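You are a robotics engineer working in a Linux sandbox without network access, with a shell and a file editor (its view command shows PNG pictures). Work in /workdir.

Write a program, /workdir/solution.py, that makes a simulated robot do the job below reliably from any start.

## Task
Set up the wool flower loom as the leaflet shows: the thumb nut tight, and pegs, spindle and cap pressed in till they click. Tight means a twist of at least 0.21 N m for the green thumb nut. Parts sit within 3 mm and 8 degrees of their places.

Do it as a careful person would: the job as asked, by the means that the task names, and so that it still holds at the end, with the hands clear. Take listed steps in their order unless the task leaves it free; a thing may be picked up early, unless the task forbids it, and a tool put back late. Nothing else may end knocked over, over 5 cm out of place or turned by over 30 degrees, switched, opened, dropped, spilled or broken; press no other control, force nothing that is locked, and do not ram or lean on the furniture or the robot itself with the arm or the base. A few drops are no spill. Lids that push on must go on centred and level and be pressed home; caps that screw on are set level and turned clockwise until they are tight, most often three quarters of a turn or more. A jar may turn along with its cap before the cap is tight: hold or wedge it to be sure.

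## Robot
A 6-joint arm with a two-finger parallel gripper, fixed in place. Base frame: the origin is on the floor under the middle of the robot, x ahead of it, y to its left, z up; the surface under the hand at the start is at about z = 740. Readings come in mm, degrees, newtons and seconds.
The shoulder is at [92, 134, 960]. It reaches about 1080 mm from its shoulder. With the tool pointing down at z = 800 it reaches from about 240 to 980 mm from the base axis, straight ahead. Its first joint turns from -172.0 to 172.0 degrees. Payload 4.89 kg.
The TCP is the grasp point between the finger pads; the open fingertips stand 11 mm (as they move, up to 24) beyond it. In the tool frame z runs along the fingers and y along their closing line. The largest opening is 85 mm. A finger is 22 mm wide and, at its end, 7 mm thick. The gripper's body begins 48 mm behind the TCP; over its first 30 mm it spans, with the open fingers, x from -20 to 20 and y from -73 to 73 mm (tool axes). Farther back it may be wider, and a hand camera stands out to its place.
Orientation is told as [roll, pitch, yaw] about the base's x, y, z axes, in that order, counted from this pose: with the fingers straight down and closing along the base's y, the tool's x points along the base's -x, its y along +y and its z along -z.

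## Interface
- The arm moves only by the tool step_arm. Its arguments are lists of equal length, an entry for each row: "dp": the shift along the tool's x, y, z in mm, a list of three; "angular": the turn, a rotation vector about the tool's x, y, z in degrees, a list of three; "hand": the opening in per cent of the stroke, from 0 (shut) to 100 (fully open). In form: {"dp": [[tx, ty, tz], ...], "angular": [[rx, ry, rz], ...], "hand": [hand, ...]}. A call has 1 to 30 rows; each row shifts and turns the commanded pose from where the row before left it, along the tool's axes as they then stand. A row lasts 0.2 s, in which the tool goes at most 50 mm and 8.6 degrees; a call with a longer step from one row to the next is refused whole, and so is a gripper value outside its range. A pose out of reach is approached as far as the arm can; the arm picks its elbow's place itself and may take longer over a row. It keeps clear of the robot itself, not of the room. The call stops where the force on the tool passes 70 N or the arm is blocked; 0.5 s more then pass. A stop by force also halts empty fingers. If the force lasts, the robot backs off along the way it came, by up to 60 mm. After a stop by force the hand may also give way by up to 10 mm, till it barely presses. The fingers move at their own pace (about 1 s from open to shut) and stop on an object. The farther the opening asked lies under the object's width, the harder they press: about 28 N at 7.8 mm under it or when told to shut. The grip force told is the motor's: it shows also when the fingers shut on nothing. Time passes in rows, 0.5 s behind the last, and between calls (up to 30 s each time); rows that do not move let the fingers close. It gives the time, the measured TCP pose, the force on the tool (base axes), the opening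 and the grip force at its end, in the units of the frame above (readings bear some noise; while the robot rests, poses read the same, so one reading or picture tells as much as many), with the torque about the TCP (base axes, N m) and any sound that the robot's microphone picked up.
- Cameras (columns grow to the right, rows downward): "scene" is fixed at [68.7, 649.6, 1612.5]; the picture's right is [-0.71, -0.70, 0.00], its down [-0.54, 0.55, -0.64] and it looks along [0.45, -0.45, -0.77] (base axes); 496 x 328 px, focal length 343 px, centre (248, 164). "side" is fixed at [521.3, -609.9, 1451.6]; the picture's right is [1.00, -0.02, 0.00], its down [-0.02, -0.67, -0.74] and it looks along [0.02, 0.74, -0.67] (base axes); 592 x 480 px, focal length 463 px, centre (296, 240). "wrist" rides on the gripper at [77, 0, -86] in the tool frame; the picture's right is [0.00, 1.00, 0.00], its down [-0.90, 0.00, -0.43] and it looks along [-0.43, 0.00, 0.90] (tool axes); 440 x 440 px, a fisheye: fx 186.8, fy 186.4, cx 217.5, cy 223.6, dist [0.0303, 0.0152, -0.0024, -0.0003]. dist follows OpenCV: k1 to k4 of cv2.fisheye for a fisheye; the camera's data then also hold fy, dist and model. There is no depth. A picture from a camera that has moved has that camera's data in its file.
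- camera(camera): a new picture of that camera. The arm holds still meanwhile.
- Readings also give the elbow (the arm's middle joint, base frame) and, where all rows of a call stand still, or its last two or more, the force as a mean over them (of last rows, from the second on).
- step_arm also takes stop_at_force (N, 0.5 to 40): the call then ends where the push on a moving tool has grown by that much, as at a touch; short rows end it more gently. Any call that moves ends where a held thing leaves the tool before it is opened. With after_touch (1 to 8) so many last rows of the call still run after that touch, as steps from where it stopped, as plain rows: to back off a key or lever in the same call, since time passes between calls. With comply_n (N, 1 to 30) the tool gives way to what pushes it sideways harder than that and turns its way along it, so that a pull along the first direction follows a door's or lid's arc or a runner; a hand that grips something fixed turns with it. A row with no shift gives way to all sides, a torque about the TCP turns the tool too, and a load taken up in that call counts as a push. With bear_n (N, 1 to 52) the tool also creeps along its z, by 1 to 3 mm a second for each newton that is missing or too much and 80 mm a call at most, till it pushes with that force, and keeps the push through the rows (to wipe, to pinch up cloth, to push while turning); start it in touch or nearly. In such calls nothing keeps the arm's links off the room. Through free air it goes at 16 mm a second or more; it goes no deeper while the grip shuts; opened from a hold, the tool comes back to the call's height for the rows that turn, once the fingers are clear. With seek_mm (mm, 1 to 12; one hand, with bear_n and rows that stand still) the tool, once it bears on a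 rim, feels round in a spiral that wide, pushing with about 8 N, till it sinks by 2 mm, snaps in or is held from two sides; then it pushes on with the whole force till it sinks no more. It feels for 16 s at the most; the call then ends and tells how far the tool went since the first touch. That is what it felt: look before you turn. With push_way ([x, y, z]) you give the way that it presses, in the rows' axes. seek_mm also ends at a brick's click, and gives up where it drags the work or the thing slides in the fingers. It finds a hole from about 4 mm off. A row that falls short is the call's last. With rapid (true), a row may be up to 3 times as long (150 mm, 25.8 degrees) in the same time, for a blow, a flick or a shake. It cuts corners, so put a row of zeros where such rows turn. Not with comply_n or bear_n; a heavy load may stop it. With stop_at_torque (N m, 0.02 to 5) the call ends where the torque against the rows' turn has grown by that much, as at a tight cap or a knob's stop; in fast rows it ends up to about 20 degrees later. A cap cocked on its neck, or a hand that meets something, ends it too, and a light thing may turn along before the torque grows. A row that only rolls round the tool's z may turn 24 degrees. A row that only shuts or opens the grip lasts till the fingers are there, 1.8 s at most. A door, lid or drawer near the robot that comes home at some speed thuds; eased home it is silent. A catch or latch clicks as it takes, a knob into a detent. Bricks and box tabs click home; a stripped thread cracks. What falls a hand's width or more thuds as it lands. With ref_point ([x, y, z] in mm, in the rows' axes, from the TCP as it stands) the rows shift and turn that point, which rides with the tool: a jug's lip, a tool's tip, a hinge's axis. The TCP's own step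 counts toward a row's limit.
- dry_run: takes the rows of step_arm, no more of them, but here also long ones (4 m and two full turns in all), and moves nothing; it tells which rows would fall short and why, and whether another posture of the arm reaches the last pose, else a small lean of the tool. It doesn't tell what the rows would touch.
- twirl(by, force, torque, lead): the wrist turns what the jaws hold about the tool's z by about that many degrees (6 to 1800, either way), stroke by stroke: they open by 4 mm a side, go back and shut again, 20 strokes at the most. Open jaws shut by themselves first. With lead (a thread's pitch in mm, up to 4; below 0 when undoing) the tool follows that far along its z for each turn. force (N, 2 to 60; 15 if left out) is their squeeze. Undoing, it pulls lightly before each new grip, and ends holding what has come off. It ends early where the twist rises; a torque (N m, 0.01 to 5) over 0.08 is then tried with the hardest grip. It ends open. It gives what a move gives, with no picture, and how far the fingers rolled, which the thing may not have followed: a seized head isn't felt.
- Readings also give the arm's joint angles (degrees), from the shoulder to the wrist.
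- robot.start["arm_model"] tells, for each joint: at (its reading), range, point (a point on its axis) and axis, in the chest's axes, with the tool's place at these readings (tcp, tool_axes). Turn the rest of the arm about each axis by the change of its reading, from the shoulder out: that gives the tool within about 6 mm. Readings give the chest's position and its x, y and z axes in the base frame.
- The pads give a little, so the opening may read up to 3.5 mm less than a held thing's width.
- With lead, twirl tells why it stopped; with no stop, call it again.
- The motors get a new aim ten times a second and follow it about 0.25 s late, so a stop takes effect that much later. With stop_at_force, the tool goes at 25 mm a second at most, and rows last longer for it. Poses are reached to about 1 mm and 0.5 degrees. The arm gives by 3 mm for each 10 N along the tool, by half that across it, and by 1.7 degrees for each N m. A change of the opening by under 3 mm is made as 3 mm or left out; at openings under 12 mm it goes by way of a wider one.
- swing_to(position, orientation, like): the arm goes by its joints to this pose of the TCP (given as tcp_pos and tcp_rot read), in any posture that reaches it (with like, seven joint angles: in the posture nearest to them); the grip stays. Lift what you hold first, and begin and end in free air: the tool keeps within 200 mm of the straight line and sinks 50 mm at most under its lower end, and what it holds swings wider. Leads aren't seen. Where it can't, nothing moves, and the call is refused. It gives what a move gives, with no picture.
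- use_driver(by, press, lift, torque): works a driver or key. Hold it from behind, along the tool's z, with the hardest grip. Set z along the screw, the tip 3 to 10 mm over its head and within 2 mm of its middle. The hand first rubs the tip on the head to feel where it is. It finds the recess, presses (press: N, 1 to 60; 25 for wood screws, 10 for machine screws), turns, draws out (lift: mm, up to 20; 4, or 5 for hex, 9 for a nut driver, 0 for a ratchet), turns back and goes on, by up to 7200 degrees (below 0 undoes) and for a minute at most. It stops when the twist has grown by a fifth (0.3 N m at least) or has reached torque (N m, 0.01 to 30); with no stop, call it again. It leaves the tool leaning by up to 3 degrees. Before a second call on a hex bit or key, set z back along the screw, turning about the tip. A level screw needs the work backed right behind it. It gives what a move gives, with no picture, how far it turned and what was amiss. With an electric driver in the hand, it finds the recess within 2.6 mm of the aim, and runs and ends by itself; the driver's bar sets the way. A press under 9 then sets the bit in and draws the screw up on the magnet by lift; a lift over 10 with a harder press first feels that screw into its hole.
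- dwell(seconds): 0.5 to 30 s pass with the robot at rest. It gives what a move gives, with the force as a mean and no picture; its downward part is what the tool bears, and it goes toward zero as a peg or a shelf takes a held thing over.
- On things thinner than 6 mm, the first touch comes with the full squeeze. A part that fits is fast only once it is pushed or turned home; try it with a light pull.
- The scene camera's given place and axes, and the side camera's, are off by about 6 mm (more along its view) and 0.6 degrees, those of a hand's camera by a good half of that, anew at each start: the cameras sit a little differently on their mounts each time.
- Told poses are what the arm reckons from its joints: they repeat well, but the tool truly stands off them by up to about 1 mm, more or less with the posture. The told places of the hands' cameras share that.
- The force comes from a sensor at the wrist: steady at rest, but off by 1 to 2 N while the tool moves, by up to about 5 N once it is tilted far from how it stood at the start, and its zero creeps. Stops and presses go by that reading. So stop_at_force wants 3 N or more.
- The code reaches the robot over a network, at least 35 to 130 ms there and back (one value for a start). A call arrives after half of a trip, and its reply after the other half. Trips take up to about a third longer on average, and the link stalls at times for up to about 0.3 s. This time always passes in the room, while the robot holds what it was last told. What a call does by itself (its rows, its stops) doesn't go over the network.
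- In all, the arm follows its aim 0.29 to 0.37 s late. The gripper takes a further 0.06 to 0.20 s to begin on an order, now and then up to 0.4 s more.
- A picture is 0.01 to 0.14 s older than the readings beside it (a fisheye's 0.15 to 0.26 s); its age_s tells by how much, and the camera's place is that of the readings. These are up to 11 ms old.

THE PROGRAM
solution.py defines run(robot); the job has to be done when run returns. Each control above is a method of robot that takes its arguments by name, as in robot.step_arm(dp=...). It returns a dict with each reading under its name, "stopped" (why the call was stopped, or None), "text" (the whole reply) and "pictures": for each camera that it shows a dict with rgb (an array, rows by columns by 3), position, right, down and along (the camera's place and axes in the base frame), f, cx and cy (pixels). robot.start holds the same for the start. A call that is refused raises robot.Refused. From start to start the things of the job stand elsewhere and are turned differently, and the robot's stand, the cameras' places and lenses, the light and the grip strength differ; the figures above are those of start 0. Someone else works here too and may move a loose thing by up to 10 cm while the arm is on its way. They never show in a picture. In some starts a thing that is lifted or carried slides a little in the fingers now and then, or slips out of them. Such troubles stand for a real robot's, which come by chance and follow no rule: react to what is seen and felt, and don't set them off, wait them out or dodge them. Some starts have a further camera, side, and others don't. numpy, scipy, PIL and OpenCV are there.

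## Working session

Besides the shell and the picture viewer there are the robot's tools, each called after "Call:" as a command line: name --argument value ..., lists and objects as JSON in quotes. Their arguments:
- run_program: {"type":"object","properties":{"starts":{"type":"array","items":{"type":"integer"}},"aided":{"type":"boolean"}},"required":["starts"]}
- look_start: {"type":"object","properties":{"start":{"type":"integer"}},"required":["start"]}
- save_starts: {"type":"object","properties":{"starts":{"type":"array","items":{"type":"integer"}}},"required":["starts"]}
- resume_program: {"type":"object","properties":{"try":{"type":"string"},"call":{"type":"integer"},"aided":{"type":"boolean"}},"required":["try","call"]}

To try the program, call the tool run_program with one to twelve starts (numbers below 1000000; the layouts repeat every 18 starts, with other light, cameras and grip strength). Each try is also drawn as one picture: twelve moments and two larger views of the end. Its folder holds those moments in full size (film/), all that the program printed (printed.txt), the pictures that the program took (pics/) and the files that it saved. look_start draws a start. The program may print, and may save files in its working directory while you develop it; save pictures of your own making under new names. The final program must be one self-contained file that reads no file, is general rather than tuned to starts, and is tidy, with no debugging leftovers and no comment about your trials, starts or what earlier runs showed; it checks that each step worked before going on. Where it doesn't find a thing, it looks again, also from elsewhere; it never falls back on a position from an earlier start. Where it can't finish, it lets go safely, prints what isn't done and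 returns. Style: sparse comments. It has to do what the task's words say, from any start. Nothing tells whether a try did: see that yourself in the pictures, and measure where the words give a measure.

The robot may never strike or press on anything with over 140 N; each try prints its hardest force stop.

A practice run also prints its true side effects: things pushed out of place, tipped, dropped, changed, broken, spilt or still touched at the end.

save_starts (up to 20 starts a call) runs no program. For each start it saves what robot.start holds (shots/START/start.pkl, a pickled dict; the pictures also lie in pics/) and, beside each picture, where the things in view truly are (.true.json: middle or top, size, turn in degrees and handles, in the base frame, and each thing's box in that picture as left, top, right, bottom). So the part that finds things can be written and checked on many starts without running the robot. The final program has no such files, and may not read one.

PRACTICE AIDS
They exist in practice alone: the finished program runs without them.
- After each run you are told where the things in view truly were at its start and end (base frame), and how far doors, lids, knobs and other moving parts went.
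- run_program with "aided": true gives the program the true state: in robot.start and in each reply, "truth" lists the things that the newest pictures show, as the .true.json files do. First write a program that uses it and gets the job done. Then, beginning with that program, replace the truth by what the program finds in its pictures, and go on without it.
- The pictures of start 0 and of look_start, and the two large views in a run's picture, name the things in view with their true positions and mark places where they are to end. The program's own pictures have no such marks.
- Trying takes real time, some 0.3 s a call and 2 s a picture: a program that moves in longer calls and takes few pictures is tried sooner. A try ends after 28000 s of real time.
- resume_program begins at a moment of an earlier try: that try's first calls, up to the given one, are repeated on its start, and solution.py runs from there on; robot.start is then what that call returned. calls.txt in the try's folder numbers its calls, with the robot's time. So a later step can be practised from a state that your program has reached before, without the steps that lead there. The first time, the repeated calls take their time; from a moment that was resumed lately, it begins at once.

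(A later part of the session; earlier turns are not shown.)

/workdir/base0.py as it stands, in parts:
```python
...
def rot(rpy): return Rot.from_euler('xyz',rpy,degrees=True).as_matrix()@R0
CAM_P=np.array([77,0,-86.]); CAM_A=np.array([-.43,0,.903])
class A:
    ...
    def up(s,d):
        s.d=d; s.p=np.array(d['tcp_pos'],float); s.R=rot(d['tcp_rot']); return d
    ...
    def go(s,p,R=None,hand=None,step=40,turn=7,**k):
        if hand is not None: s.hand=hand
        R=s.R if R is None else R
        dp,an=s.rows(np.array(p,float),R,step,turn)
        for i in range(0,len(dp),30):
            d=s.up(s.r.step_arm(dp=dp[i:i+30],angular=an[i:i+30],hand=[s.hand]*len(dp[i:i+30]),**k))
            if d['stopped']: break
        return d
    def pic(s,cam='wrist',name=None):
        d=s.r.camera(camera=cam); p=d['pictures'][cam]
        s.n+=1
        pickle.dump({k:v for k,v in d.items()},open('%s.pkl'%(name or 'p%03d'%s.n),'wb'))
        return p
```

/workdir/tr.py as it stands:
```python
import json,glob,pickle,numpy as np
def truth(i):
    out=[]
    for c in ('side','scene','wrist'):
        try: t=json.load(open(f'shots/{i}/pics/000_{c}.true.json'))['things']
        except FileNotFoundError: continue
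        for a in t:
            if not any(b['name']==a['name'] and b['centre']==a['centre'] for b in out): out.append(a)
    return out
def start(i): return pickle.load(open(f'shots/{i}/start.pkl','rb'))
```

Call:
run_program --starts '[3]' --aided true

```text
start 3: the program ran to its end; ended at 16 s after 15 calls; force stops 0; side effects: none; picture: runs/003_start3/film.png
truly, at the start (base frame, mm): white petal disc middle [680.0, 561.0, 755.0], turned -173.0 degrees; orange wool bobbin middle [655.0, 738.0, 770.0], turned -140.0 degrees; blue yarn guide middle [637.0, -10.0, 782.0], turned -90.0 degrees; green thumb nut middle [456.0, 657.0, 748.0], turned -123.0 degrees; orange loom peg middle [621.0, -178.0, 747.0], turned 122.0 degrees; orange loom peg middle [465.0, 358.0, 747.0], turned -147.0 degrees; orange loom peg middle [662.0, -60.0, 747.0], turned -54.0 degrees; orange loom peg middle [714.0, -2.0, 747.0], turned 40.0 degrees; yellow loom peg middle [460.0, 154.0, 747.0], turned 105.0 degrees; yellow loom peg middle [482.0, 8.0, 747.0], turned 43.0 degrees; yellow loom peg middle [698.0, 294.0, 747.0], turned -17.0 degrees; yellow loom peg middle [700.0, -81.0, 747.0], turned 57.0 degrees; wooden spindle middle [469.0, 272.0, 750.0], turned 89.0 degrees; red spindle cap middle [418.0, -65.0, 750.0], turned 95.0 degrees; peg block middle [595.0, 32.0, 750.0], turned -90.0 degrees; leaflet middle [925.0, 287.0, 873.0], turned -82.0 degrees
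truly, at the end (base frame, mm): white petal disc middle [680.0, 561.0, 755.0], turned -173.0 degrees; orange wool bobbin middle [655.0, 738.0, 770.0], turned -140.0 degrees; blue yarn guide middle [637.0, -10.0, 782.0], turned -90.0 degrees; green thumb nut middle [456.0, 657.0, 748.0], turned -123.0 degrees; orange loom peg middle [621.0, -178.0, 747.0], turned 122.0 degrees; orange loom peg middle [465.0, 358.0, 747.0], turned -147.0 degrees; orange loom peg middle [662.0, -60.0, 747.0], turned -54.0 degrees; orange loom peg middle [714.0, -2.0, 747.0], turned 40.0 degrees; yellow loom peg middle [460.0, 154.0, 747.0], turned 105.0 degrees; yellow loom peg middle [482.0, 8.0, 747.0], turned 43.0 degrees; yellow loom peg middle [698.0, 294.0, 747.0], turned -17.0 degrees; yellow loom peg middle [700.0, -81.0, 747.0], turned 57.0 degrees; wooden spindle middle [469.0, 272.0, 750.0], turned 89.0 degrees; red spindle cap middle [418.0, -65.0, 750.0], turned 95.0 degrees; peg block middle [595.0, 32.0, 750.0], turned -90.0 degrees; leaflet middle [925.0, 287.0, 873.0], turned -82.0 degrees
.0], 'size': [16.0, 16.0, 57.0], 'yaw': -54.0, 'tilt': 87, 'foot_top_z': [736.0, 758.0]}, {'name': 'orange loom peg', 'centre': [714.0, -2.0, 747.0], 'size': [16.0, 16.0, 57.0], 'yaw': 40.0, 'tilt': 87, 'foot_top_z': [736.0, 758.0]}, {'name': 'yellow loom peg', 'centre': [460.0, 154.0, 747.0], 'size': [16.0, 16.0, 41.0], 'yaw': 105.0, 'tilt': 85, 'foot_top_z': [736.0, 758.0]}, {'name': 'yellow loom peg', 'centre': [482.0, 8.0, 747.0], 'size': [16.0, 16.0, 41.0], 'yaw': 43.0, 'tilt': 85, 'foot_top_z': [736.0, 758.0]}, {'name': 'yellow loom peg', 'centre': [698.0, 294.0, 747.0], 'size': [16.0, 16.0, 41.0], 'yaw': -17.0, 'tilt': 85, 'foot_top_z': [734.0, 759.0]}, {'name': 'yellow loom peg',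 'centre': [700.0, -81.0, 747.0], 'size': [16.0, 16.0, 41.0], 'yaw': 57.0, 'tilt': 85, 'foot_top_z': [736.0, 758.0]}, {'name': 'wooden spindle', 'centre': [469.0, 272.0, 750.0], 'size': [26.0, 26.0, 88.0], 'yaw': 89.0, 'tilt': 96, 'foot_top_z': [730.0, 770.0]}, {'name': 'red spindle cap', 'centre': [418.0, -65.0, 750.0], 'size': [26.0, 26.0, 20.0], 'yaw': 95.0, 'tilt': 0, 'foot_top_z': [740.0, 760.0]}, {'name': 'peg block', 'centre': [595.0, 32.0, 750.0], 'size': [170.0, 126.0, 20.0], 'yaw': -90.0, 'tilt': 0, 'foot_top_z': [740.0, 760.0]}, {'name': 'leaflet', 'centre': [925.0, 287.0, 873.0], 'size': [420.0, 193.0, 265.0], 'yaw': -82.0, 'tilt': 0, 'foot_top_z': [740.0, 1005.0]}]
[811.15680666 287.         974.91298116]
time_s: 2.1
tcp_pos: [811.3, 287.8, 974.9]
tcp_rot: [-0.1, -35.0, -0.1]
wrist_force: [1.7, -0.8, 2.0]
wrist_torque: [0.09, 0.36, 0.08]
opening: 85.1
finger_force: 0.1
joint angles: [13.8, 34.4, 0.0, 85.2, 153.8, 98.1, 11.5]
elbow: [292.0, 64.0, 1310.9]
joints allow a turn about the tool's z of: [160.0, -180.0]
chest position: [-0.1, 0.3, 960.0]
chest axes: [[1.0, 0.0, 0.0], [0.0, 1.0, 0.0], [0.0, 0.0, 1.0]] dict_keys(['stopped', 'text', 'time_s', 'tcp_pos', 'tcp_rot', 'wrist_force', 'wrist_torque', 'opening', 'finger_force', 'joint angles', 'elbow', "joints allow a turn about the tool's z of", 'chest position', 'chest axes', 'truth', 'pictures'])
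None [811.3 287.8 974.9]
[899.30254775 400.         987.53790261]
None [898.5 399.3 987.4]
[915.12254775 287.         987.53790261]
None [915.1 287.1 987.5]
[931.50254775 170.         987.53790261]
None [932.4 171.  987.6]
[858.80254775 400.         897.53790261]
None [859.6 398.9 898. ]
[874.62254775 287.         897.53790261]
None [874.8 286.9 898.1]
[891.00254775 170.         897.53790261]
None [891.1 169.5 897.4]
```

```bash
cd /workdir; ls runs/003_start3 runs/003_start3/pics; cat runs/003_start3/calls.txt | cut -c1-200 | head -5; cat > vis.py <<'E'
import numpy as np, cv2, pickle
def project(c,P):
    P=np.asarray(P,float); M=np.array([c['right'],c['down'],c['along']]); q=(P-np.asarray(c['position']))@M.T
    if c.get('model')=='fisheye':
        r=np.hypot(q[...,0],q[...,1])+1e-9; t=np.arctan2(r,q[...,2]); k=c['dist']
        td=t*(1+k[0]*t**2+k[1]*t**4+k[2]*t**6+k[3]*t**8)
        return np.stack([c['cx']+c['f']*td*q[...,0]/r,c['cy']+c['fy']*td*q[...,1]/r],-1)
    return np.stack([c['cx']+c['f']*q[...,0]/q[...,2],c['cy']+c['f']*q[...,1]/q[...,2]],-1)
def plane(c,o,u,v,w,h,s):
    X,Y=np.meshgrid((np.arange(int(w*s))+.5)/s-w/2,(np.arange(int(h*s))+.5)/s-h/2)
    P=np.array(o,float)+X[...,None]*np.array(u)+Y[...,None]*np.array(v)
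    m=project(c,P).astype(np.float32)
    return cv2.remap(np.ascontiguousarray(c['rgb'][...,::-1]),m[...,0],m[...,1],cv2.INTER_CUBIC)
def load(f,cam='wrist'): return pickle.load(open(f,'rb'))['pictures'][cam]
E
python3 -c "
from vis import *
import glob
fs=sorted(glob.glob('runs/003_start3/**/p0*.pkl',recursive=True)); print(fs)
u=np.array([.139,-.99,0]); n=np.array([.99,.139,0]); t=np.radians(28); v=-(np.array([0,0,1])*np.cos(t)+n*np.sin(t))
c0=np.array([925,287,873])-n*25
cv2.imwrite('v/a.png',plane(load(fs[0]),c0,u,v,460,340,3))
cv2.imwrite('v/b.png',np.vstack([np.hstack([load(f)['rgb'][::-1,::-1,::-1] for f in fs[1+3*r:4+3*r]]) for r in range(2)]))
"
```

```text
runs/003_start3:
calls.txt
film
film.png
p001.pkl
p002.pkl
p003.pkl
p004.pkl
p005.pkl
p006.pkl
p007.pkl
pics
printed.txt
solution.py

runs/003_start3/pics:
000_scene.json
000_scene.png
000_side.json
000_side.png
000_wrist.json
000_wrist.png
002_wrist.json
002_wrist.png
004_wrist.json
004_wrist.png
007_wrist.json
007_wrist.png
009_wrist.json
009_wrist.png
012_wrist.json
012_wrist.png
014_wrist.json
014_wrist.png
016_wrist.json
016_wrist.png
1 2.1 s step_arm
2 2.2 s camera
3 3.8 s step_arm
4 3.9 s camera
5 5.3 s step_arm
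['runs/003_start3/p001.pkl', 'runs/003_start3/p002.pkl', 'runs/003_start3/p003.pkl', 'runs/003_start3/p004.pkl', 'runs/003_start3/p005.pkl', 'runs/003_start3/p006.pkl', 'runs/003_start3/p007.pkl']
```

View /workdir/v/a.png

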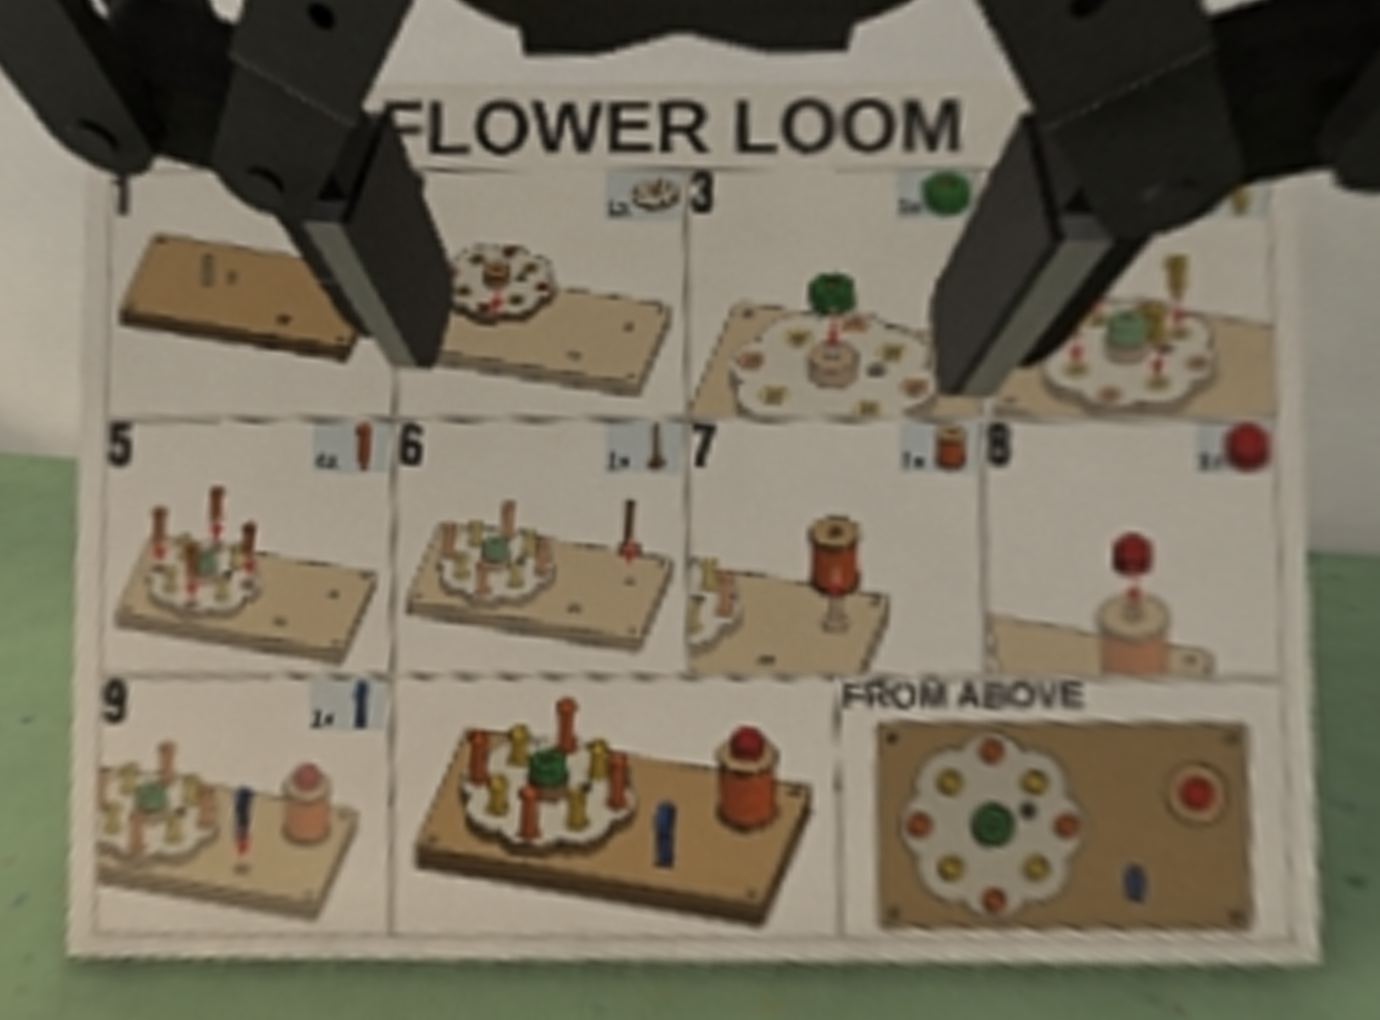

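View /workdir/v/b.png

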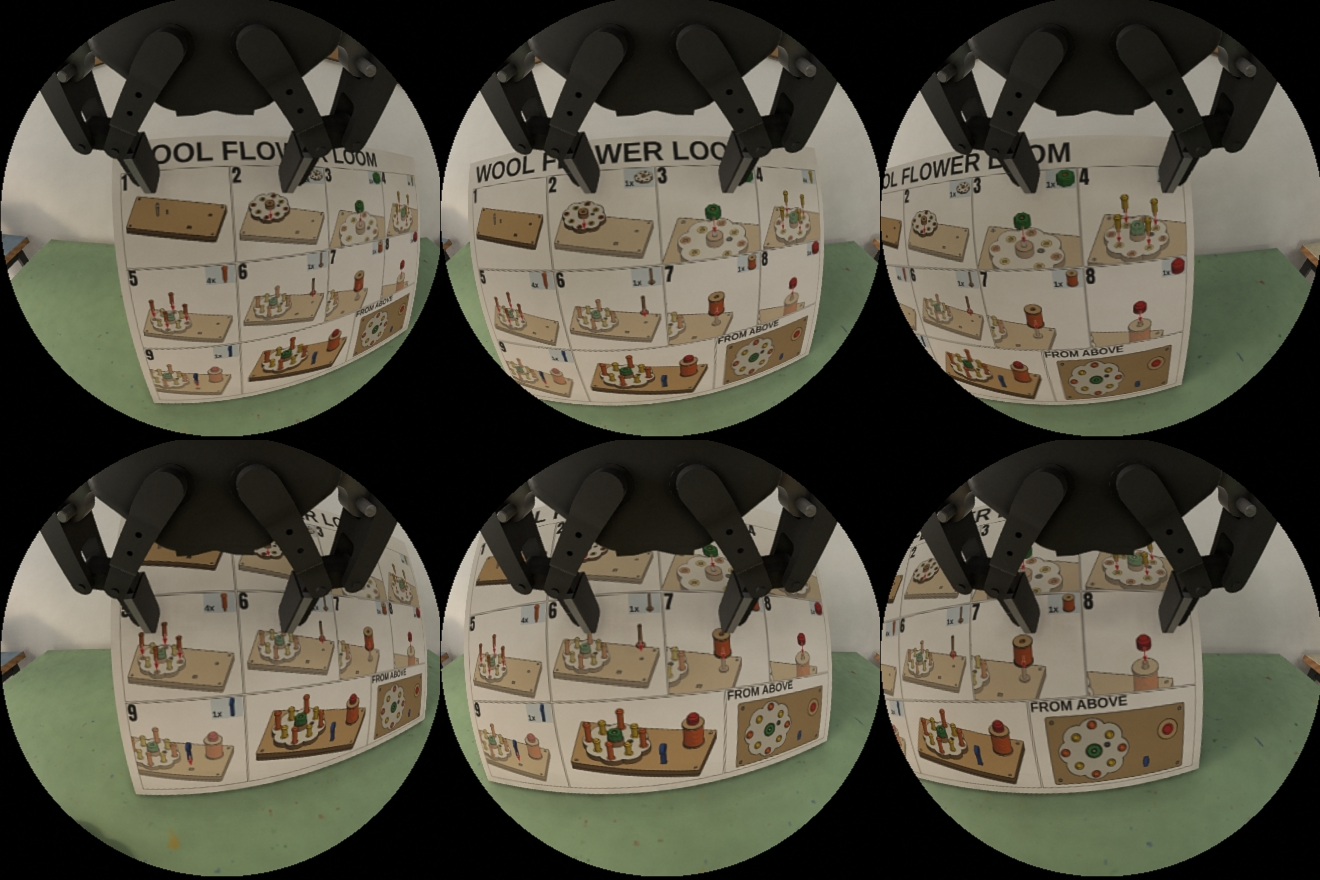

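```bash
cd /workdir; cat base0.py > solution.py; cat >> solution.py <<'E'
def run(robot):
    a=A(robot)
    def view(name,c,back,pitch=0,yaw=0,off=0):
        R=rot([0,pitch,yaw])
        cam=np.array(c,float)-back*(R@np.array([-off,0,1.]))
        p=cam-R@CAM_P
        d=a.go(p,R); 
        print(name,np.round(p),d['stopped'],a.p,d['tcp_rot'])
        a.pic(name=name)
    for i,y in enumerate((0,60,120,-60,-120)):
        view('cal%d'%i,[590,180,760],230,0,y,.2)
    view('cal5',[590,280,760],230,20,0,.2)
    view('cal6',[590,280,760],230,-20,0,.2)
    view('base0',[590,345,760],150)
    view('base1',[590,220,760],130)
    view('base2',[590,345,775],150,-40,0,.4)
    a.go([590,400,900],rot([0,0,0]))
    view('disc0',[680,561,752],135)
    view('disc1',[680,561,752],170,-40,0,.4)
    a.go([650,650,920],rot([0,0,0]))
    view('bob0',[655,738,800],120)
    view('bob1',[655,738,770],170,-40,0,.4)
    a.go([550,650,900],rot([0,0,0]))
    view('nut0',[456,657,745],120)
    view('nut1',[456,657,750],160,-40,0,.4)
    a.go([500,400,900],rot([0,0,0]))
    view('op0',[465,358,747],115)
    view('sp0',[469,272,747],115)
    view('yp0',[460,154,747],115)
    view('cap0',[418,-65,747],120)
    view('cap1',[418,-65,750],160,-40,0,.4)
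    a.go([500,0,900],rot([0,0,0]))
    view('blk0',[595,32,760],175)
    view('gd1',[637,-10,790],160,-45,0,.4)
    a.go([600,0,920],rot([0,0,0]))
    a.go([600,0,920],rot([0,0,90]))
    view('gd2',[637,-10,790],160,-45,90,.4)
    a.go([600,0,950],rot([0,0,0]))
E
```

```text
(no output)
```

Call:
run_program --starts '[3]'

```text
start 3: the program ran to its end; ended at 73 s after 56 calls; force stops 0; side effects: none; picture: runs/004_start3/film.png
truly, at the start (base frame, mm): white petal disc middle [680.0, 561.0, 755.0], turned -173.0 degrees; orange wool bobbin middle [655.0, 738.0, 770.0], turned -140.0 degrees; blue yarn guide middle [637.0, -10.0, 782.0], turned -90.0 degrees; green thumb nut middle [456.0, 657.0, 748.0], turned -123.0 degrees; orange loom peg middle [621.0, -178.0, 747.0], turned 122.0 degrees; orange loom peg middle [465.0, 358.0, 747.0], turned -147.0 degrees; orange loom peg middle [662.0, -60.0, 747.0], turned -54.0 degrees; orange loom peg middle [714.0, -2.0, 747.0], turned 40.0 degrees; yellow loom peg middle [460.0, 154.0, 747.0], turned 105.0 degrees; yellow loom peg middle [482.0, 8.0, 747.0], turned 43.0 degrees; yellow loom peg middle [698.0, 294.0, 747.0], turned -17.0 degrees; yellow loom peg middle [700.0, -81.0, 747.0], turned 57.0 degrees; wooden spindle middle [469.0, 272.0, 750.0], turned 89.0 degrees; red spindle cap middle [418.0, -65.0, 750.0], turned 95.0 degrees; peg block middle [595.0, 32.0, 750.0], turned -90.0 degrees; leaflet middle [925.0, 287.0, 873.0], turned -82.0 degrees
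truly, at the end (base frame, mm): white petal disc middle [680.0, 561.0, 755.0], turned -173.0 degrees; orange wool bobbin middle [655.0, 738.0, 770.0], turned -140.0 degrees; blue yarn guide middle [637.0, -10.0, 782.0], turned -90.0 degrees; green thumb nut middle [456.0, 657.0, 748.0], turned -123.0 degrees; orange loom peg middle [621.0, -178.0, 747.0], turned 122.0 degrees; orange loom peg middle [465.0, 358.0, 747.0], turned -147.0 degrees; orange loom peg middle [662.0, -60.0, 747.0], turned -54.0 degrees; orange loom peg middle [714.0, -2.0, 747.0], turned 40.0 degrees; yellow loom peg middle [460.0, 154.0, 747.0], turned 105.0 degrees; yellow loom peg middle [482.0, 8.0, 747.0], turned 43.0 degrees; yellow loom peg middle [698.0, 294.0, 747.0], turned -17.0 degrees; yellow loom peg middle [700.0, -81.0, 747.0], turned 57.0 degrees; wooden spindle middle [469.0, 272.0, 750.0], turned 89.0 degrees; red spindle cap middle [418.0, -65.0, 750.0], turned 95.0 degrees; peg block middle [595.0, 32.0, 750.0], turned -90.0 degrees; leaflet middle [925.0, 287.0, 873.0], turned -82.0 degrees
cal0 [621. 180. 904.] None [621.4 179.9 904.3] [-0.1, 0.1, -0.1]
cal1 [606. 207. 904.] None [605.9 206.5 903.9] [-0.1, 0.0, 60.1]
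cal2 [574. 207. 904.] None [574.2 207.2 903.5] [-0.2, 0.0, 120.0]
cal3 [606. 153. 904.] None [604.9 153.  904. ] [-0.1, 0.1, -60.0]
cal4 [574. 153. 904.] None [575.2 153.2 903.8] [0.1, 0.2, -119.8]
cal5 [668. 280. 885.] None [668.5 280.  884.4] [-0.2, 20.0, -0.3]
cal6 [570. 280. 906.] None [570.1 279.8 906.4] [0.1, -20.0, -0.1]
base0 [667. 345. 824.] None [667.2 345.4 823.8] [-0.2, 0.2, 0.1]
base1 [667. 220. 804.] None [667.2 219.6 803.4] [0.3, -0.1, 0.1]
base2 [562. 345. 835.] None [562.8 345.2 834.1] [0.0, -40.1, 0.0]
disc0 [757. 561. 801.] None [755.9 561.8 800.5] [-0.1, 0.5, -0.2]
disc1 [633. 561. 822.] None [633.4 559.6 821.4] [0.2, -40.5, -0.1]
bob0 [732. 738. 834.] None [668.6 672.1 897.8] [0.0, 0.1, 0.4]
bob1 [608. 738. 840.] None [607.8 737.7 840.9] [0.1, -40.0, -0.4]
nut0 [533. 657. 779.] None [531.5 656.8 778.6] [-0.1, 0.5, 0.1]
nut1 [418. 657. 815.] None [418.6 656.8 815.6] [0.3, -40.2, 0.0]
op0 [542. 358. 776.] None [542.  357.9 775.9] [0.1, 0.0, -0.1]
sp0 [546. 272. 776.] None [545.6 272.1 775.8] [0.2, -0.1, -0.1]
yp0 [537. 154. 776.] None [537.5 154.  777.1] [-0.1, 0.2, -0.1]
cap0 [495. -65. 781.] None [496.2 -64.5 781.4] [-0.2, 0.3, -0.1]
cap1 [380. -65. 815.] None [428.9 -64.8 800.6] [0.1, -23.6, 0.1]
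blk0 [672.  32. 849.] None [671.4  31.9 848.7] [-0.3, 0.1, 0.0]
gd1 [594. -10. 852.] None [593.9  -9.4 852.4] [0.3, -45.1, -0.2]
gd2 [637. -53. 852.] None [637.1 -52.7 851.7] [0.0, -44.5, 90.2]
```

```bash
cd /workdir; python3 -c "
from vis import *
D='runs/004_start3/'
def L(n): return load(D+n+'.pkl')
X=np.array([0,1,0]);Y=np.array([1,0,0])
def top(n,c,w,s): 
    im=plane(L(n),c,X,Y,w,w,s); 
    for k in range(-int(w/20),int(w/20)+1):
        q=int((w/2+10*k)*s); cv2.line(im,(q,0),(q,8),(255,255,255)); cv2.line(im,(0,q),(8,q),(255,255,255))
    return im
def per(n,c,w,s):
    cam=L(n); a=np.array(c)-cam['position']; a/=np.linalg.norm(a); u=np.cross(a,[0,0,1]); u/=np.linalg.norm(u); v=np.cross(a,u)
    im=plane(cam,c,u,v,w,w,s)
    for k in range(-int(w/20),int(w/20)+1):
        q=int((w/2+10*k)*s); cv2.line(im,(q,0),(q,8),(255,255,255)); cv2.line(im,(0,q),(8,q),(255,255,255))
    return im
a=np.hstack([top('op0',[465,358,747],100,5),top('yp0',[460,154,747],100,5),top('sp0',[469,272,747],100,5)])
b=np.hstack([per('nut1',[456,657,750],50,10),per('cap1',[418,-65,750],50,10),per('bob1',[655,738,770],100,5)])
c=np.hstack([per('gd1',[637,-10,790],100,5),per('gd2',[637,-10,790],100,5),per('base2',[590,345,775],100,5)])
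cv2.imwrite('v/a.png',np.vstack([a,b,c]))
a=np.hstack([top('disc0',[680,561,752],160,4),per('disc1',[680,561,752],160,4)])
b=np.hstack([top('cal0',[590,280,760],320,2),top('blk0',[595,32,760],213.4,3)])
cv2.imwrite('v/b.png',np.vstack([a,b]))
"
```

```text
(no output)
```

View /workdir/v/a.png

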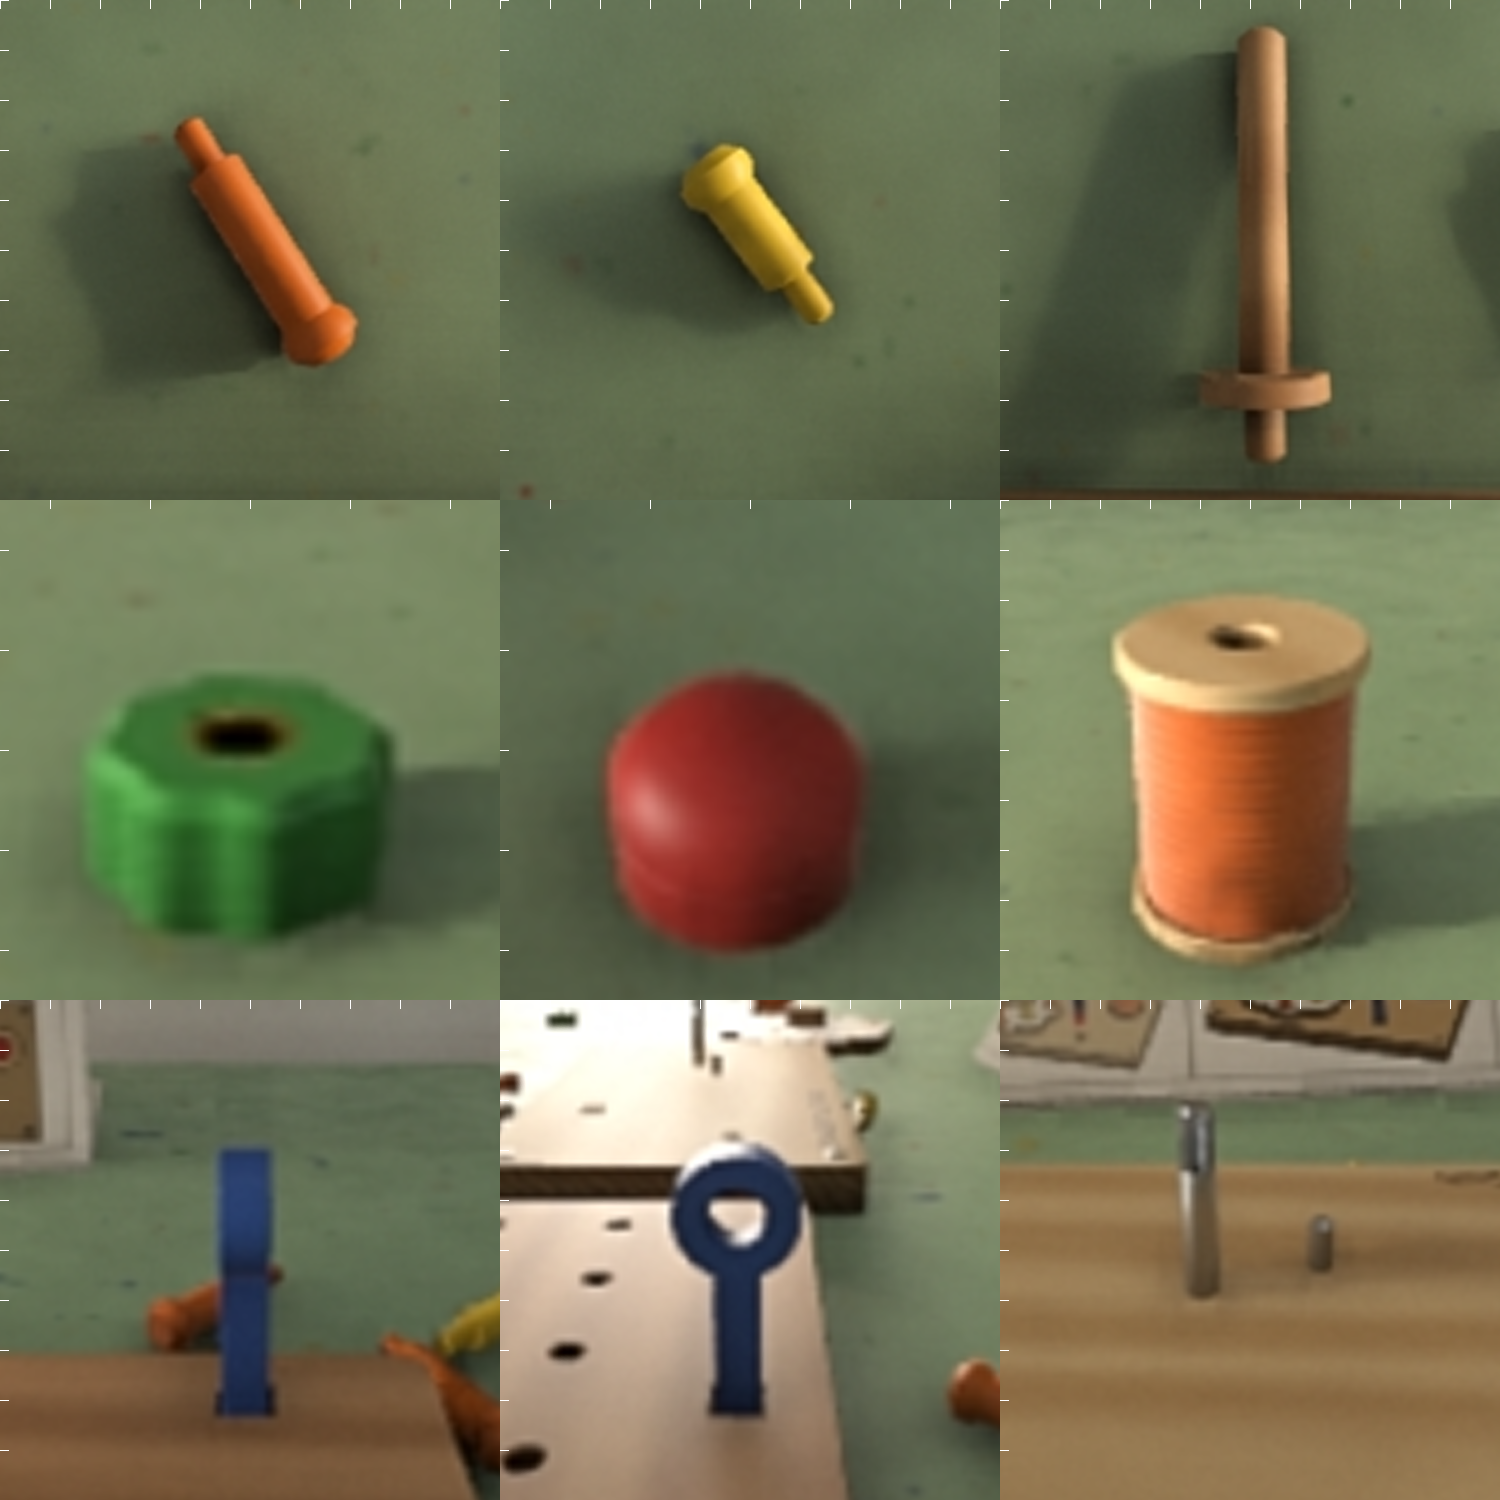

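View /workdir/v/b.png

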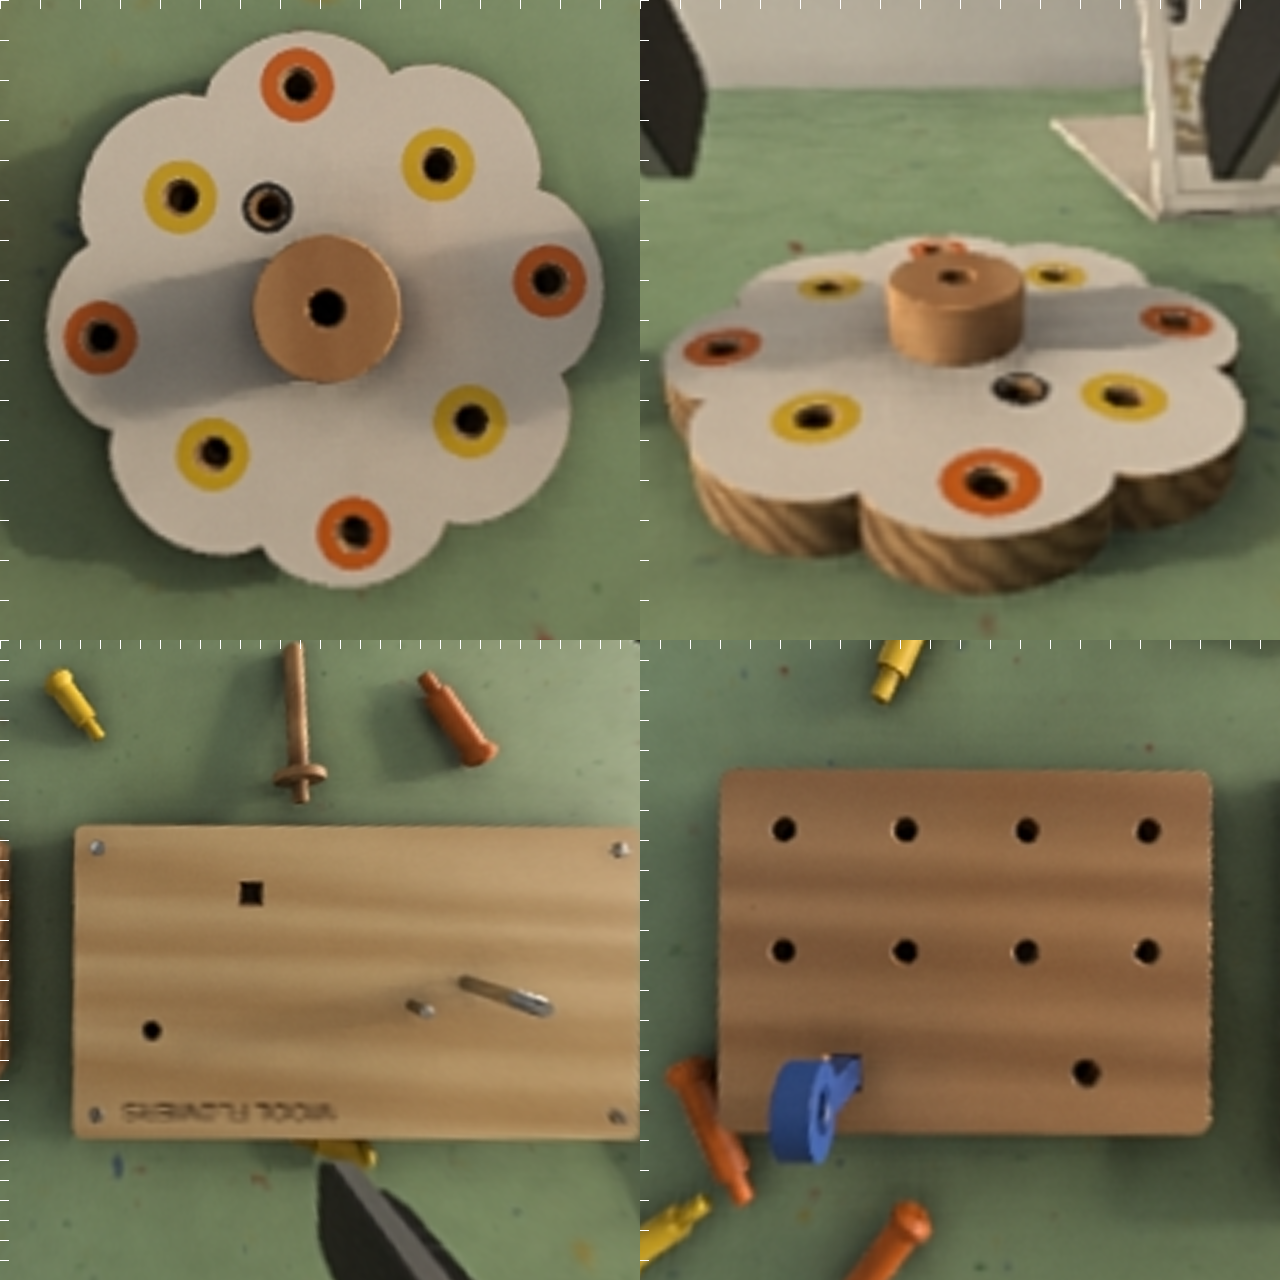

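```bash
cd /workdir; python3 -c "
from tr import *
for i in range(18):
    s=start(i); print(i,[(k,np.round(v['position']).tolist(),round(v['f'])) for k,v in s['pictures'].items() if k!='wrist'], s['pictures']['wrist']['f'],s['pictures']['wrist']['cx'],s['pictures']['wrist']['cy'],s['pictures']['wrist']['dist'])
print(start(3)['pictures']['side']['along'])
"
```

```text
0 [('scene', [69.0, 650.0, 1612.0], 343), ('side', [521.0, -610.0, 1452.0], 463)] 186.8 217.5 223.6 [ 0.0303  0.0152 -0.0024 -0.0003]
1 [('scene', [121.0, 804.0, 1726.0], 389), ('side', [-177.0, 1159.0, 2315.0], 659)] 186.8 217.5 223.6 [ 0.0303  0.0152 -0.0024 -0.0003]
2 [('scene', [437.0, 874.0, 1519.0], 416), ('side', [311.0, 1312.0, 2129.0], 659)] 186.8 217.5 223.6 [ 0.0303  0.0152 -0.0024 -0.0003]
3 [('scene', [63.0, 807.0, 1615.0], 362), ('side', [156.0, -480.0, 1419.0], 542)] 186.8 217.5 223.6 [ 0.0303  0.0152 -0.0024 -0.0003]
4 [('scene', [243.0, -460.0, 1532.0], 370), ('side', [-29.0, -979.0, 2000.0], 659)] 186.8 217.5 223.6 [ 0.0303  0.0152 -0.0024 -0.0003]
5 [('scene', [-152.0, -1018.0, 1960.0], 451), ('side', [-111.0, 1115.0, 1727.0], 659)] 186.8 217.5 223.6 [ 0.0303  0.0152 -0.0024 -0.0003]
6 [('scene', [129.0, 846.0, 1582.0], 400), ('side', [-215.0, 1312.0, 2058.0], 659)] 186.8 217.5 223.6 [ 0.0303  0.0152 -0.0024 -0.0003]
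7 [('scene', [216.0, 1041.0, 1654.0], 348), ('side', [184.0, -493.0, 1446.0], 501)] 186.8 217.5 223.6 [ 0.0303  0.0152 -0.0024 -0.0003]
8 [('scene', [506.0, 728.0, 1586.0], 351), ('side', [-6.0, 1182.0, 2059.0], 659)] 186.8 217.5 223.6 [ 0.0303  0.0152 -0.0024 -0.0003]
9 [('scene', [67.0, 978.0, 1518.0], 405), ('side', [219.0, 1645.0, 2026.0], 659)] 186.8 217.5 223.6 [ 0.0303  0.0152 -0.0024 -0.0003]
10 [('scene', [360.0, 913.0, 1610.0], 364), ('side', [102.0, 1392.0, 2126.0], 659)] 186.8 217.5 223.6 [ 0.0303  0.0152 -0.0024 -0.0003]
11 [('scene', [85.0, 654.0, 1715.0], 417), ('side', [253.0, -1079.0, 1898.0], 659)] 186.8 217.5 223.6 [ 0.0303  0.0152 -0.0024 -0.0003]
12 [('scene', [207.0, -561.0, 1391.0], 351), ('side', [-62.0, -1165.0, 1746.0], 659)] 186.8 217.5 223.6 [ 0.0303  0.0152 -0.0024 -0.0003]
13 [('scene', [286.0, 866.0, 1585.0], 451), ('side', [225.0, -579.0, 1486.0], 468)] 186.8 217.5 223.6 [ 0.0303  0.0152 -0.0024 -0.0003]
14 [('scene', [79.0, -331.0, 1542.0], 390), ('side', [203.0, 834.0, 1689.0], 569)] 186.8 217.5 223.6 [ 0.0303  0.0152 -0.0024 -0.0003]
15 [('scene', [195.0, 957.0, 1546.0], 352), ('side', [-294.0, 1032.0, 2252.0], 659)] 186.8 217.5 223.6 [ 0.0303  0.0152 -0.0024 -0.0003]
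16 [('scene', [26.0, -305.0, 1400.0], 428), ('side', [242.0, 1034.0, 1386.0], 607)] 186.8 217.5 223.6 [ 0.0303  0.0152 -0.0024 -0.0003]
17 [('scene', [357.0, -548.0, 1433.0], 368), ('side', [151.0, 1016.0, 1433.0], 632)] 186.8 217.5 223.6 [ 0.0303  0.0152 -0.0024 -0.0003]
[ 0.3369  0.7217 -0.6047]
```

```bash
cd /workdir; cat base0.py > solution.py; cat >> solution.py <<'E'
def run(robot):
    a=A(robot)
    c=robot.start['pictures']['side']
    z=np.array(c['down']); al=np.array(c['along']); ri=np.array(c['right'])
    p=np.array(c['position'])+al*480+z*110+ri*60
    for name,x,hand in (('g0',-ri,100),('g1',-ri,14),('g2',-al,14),('g3',-al,40),('g4',-al,100)):
        R=np.array([x,np.cross(z,x),z]).T
        u,_,vt=np.linalg.svd(R); R=u@vt
        d=a.go(p,R,hand); d=a.go(p,R,hand); d=a.up(robot.dwell(seconds=1))
        print(name,p,a.p,d['stopped'],d['opening'],d['joint angles'])
        a.pic('side',name)
        a.pic('wrist',name+'w')
E
```

```text
(no output)
```

Call:
run_program --starts '[3]'

```text
start 3: the program ran to its end; ended at 23 s after 25 calls; force stops 0; side effects: none; picture: runs/005_start3/film.png
truly, at the start (base frame, mm): white petal disc middle [680.0, 561.0, 755.0], turned -173.0 degrees; orange wool bobbin middle [655.0, 738.0, 770.0], turned -140.0 degrees; blue yarn guide middle [637.0, -10.0, 782.0], turned -90.0 degrees; green thumb nut middle [456.0, 657.0, 748.0], turned -123.0 degrees; orange loom peg middle [621.0, -178.0, 747.0], turned 122.0 degrees; orange loom peg middle [465.0, 358.0, 747.0], turned -147.0 degrees; orange loom peg middle [662.0, -60.0, 747.0], turned -54.0 degrees; orange loom peg middle [714.0, -2.0, 747.0], turned 40.0 degrees; yellow loom peg middle [460.0, 154.0, 747.0],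 turned 105.0 degrees; yellow loom peg middle [482.0, 8.0, 747.0], turned 43.0 degrees; yellow loom peg middle [698.0, 294.0, 747.0], turned -17.0 degrees; yellow loom peg middle [700.0, -81.0, 747.0], turned 57.0 degrees; wooden spindle middle [469.0, 272.0, 750.0], turned 89.0 degrees; red spindle cap middle [418.0, -65.0, 750.0], turned 95.0 degrees; peg block middle [595.0, 32.0, 750.0], turned -90.0 degrees; leaflet middle [925.0, 287.0, 873.0], turned -82.0 degrees
truly, at the end (base frame, mm): white petal disc middle [680.0, 561.0, 755.0], turned -173.0 degrees; orange wool bobbin middle [655.0, 738.0, 770.0], turned -140.0 degrees; blue yarn guide middle [637.0, -10.0, 782.0], turned -90.0 degrees; green thumb nut middle [456.0, 657.0, 748.0], turned -123.0 degrees; orange loom peg middle [621.0, -178.0, 747.0], turned 122.0 degrees; orange loom peg middle [465.0, 358.0, 747.0], turned -147.0 degrees; orange loom peg middle [662.0, -60.0, 747.0], turned -54.0 degrees; orange loom peg middle [714.0, -2.0, 747.0], turned 40.0 degrees; yellow loom peg middle [460.0, 154.0, 747.0], turned 105.0 degrees; yellow loom peg middle [482.0, 8.0, 747.0], turned 43.0 degrees; yellow loom peg middle [700.0, -81.0, 747.0], turned 57.0 degrees; wooden spindle middle [469.0, 272.0, 750.0], turned 89.0 degrees; red spindle cap middle [418.0, -65.0, 750.0], turned 95.0 degrees
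g0 [ 344.04  -219.133 1041.229] [ 344.4 -219.6 1040.6] None 85.1 [-36.1, -18.1, 0.0, 129.9, 120.2, 126.4, -13.9]
g1 [ 344.04  -219.133 1041.229] [ 344.3 -219.5 1041.4] None 11.8 [-36.1, -18.2, 0.0, 129.8, 120.0, 126.5, -13.9]
g2 [ 344.04  -219.133 1041.229] [ 344.4 -219.5 1041.2] None 11.8 [-36.3, -18.1, 0.0, 129.4, 119.2, 126.1, -103.5]
g3 [ 344.04  -219.133 1041.229] [ 344.4 -219.1 1041.2] None 34.0 [-36.0, -18.2, 0.0, 129.9, 120.2, 126.7, -103.8]
g4 [ 344.04  -219.133 1041.229] [ 343.3 -219.  1041.4] None 85.1 [-36.4, -18.4, 0.0, 129.7, 119.6, 126.1, -104.1]
```

```bash
cd /workdir; python3 -c "
from vis import *
from base0 import rot
D='runs/005_start3/'
out=[]
for n,ax in (('g1',0),('g2',1),('g4',1)):
    d=pickle.load(open(D+n+'.pkl','rb')); c=d['pictures']['side']; R=rot(d['tcp_rot']); p=np.array(d['tcp_pos'])
    s=2.2;w=280;h=340
    im=plane(c,p-110*R[:,2],R[:,ax],R[:,2],w,h,s)
    im=(255*(im/255.)**.55).astype(np.uint8)
    for k in range(-140,141,20):
        q=int((k+w/2)*s); cv2.line(im,(q,0),(q,2000),(0,255,255) if k==0 else (0,140,0),1); cv2.putText(im,str(k),(q-10,10),0,.35,(0,0,255))
    for k in range(-280,61,20):
        q=int((k+110+h/2)*s); cv2.line(im,(0,q),(2000,q),(0,255,255) if k==0 else (0,140,0),1); cv2.putText(im,str(k),(0,q),0,.35,(0,0,255))
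    out.append(im)
cv2.imwrite('v/a.png',np.hstack(out))
cv2.imwrite('v/b.png',np.hstack([(255*(load(D+n+'w.pkl')['rgb'][...,::-1]/255.)**.6).astype(np.uint8) for n in ('g2','g3','g4')]))
"
```

```text
Traceback (most recent call last):
  File "<string>", line 7, in <module>
    d=pickle.load(open(D+n+'.pkl','rb')); c=d['pictures']['side']; R=rot(d['tcp_rot']); p=np.array(d['tcp_pos'])
                                                                         ~^^^^^^^^^^^
KeyError: 'tcp_rot'
```

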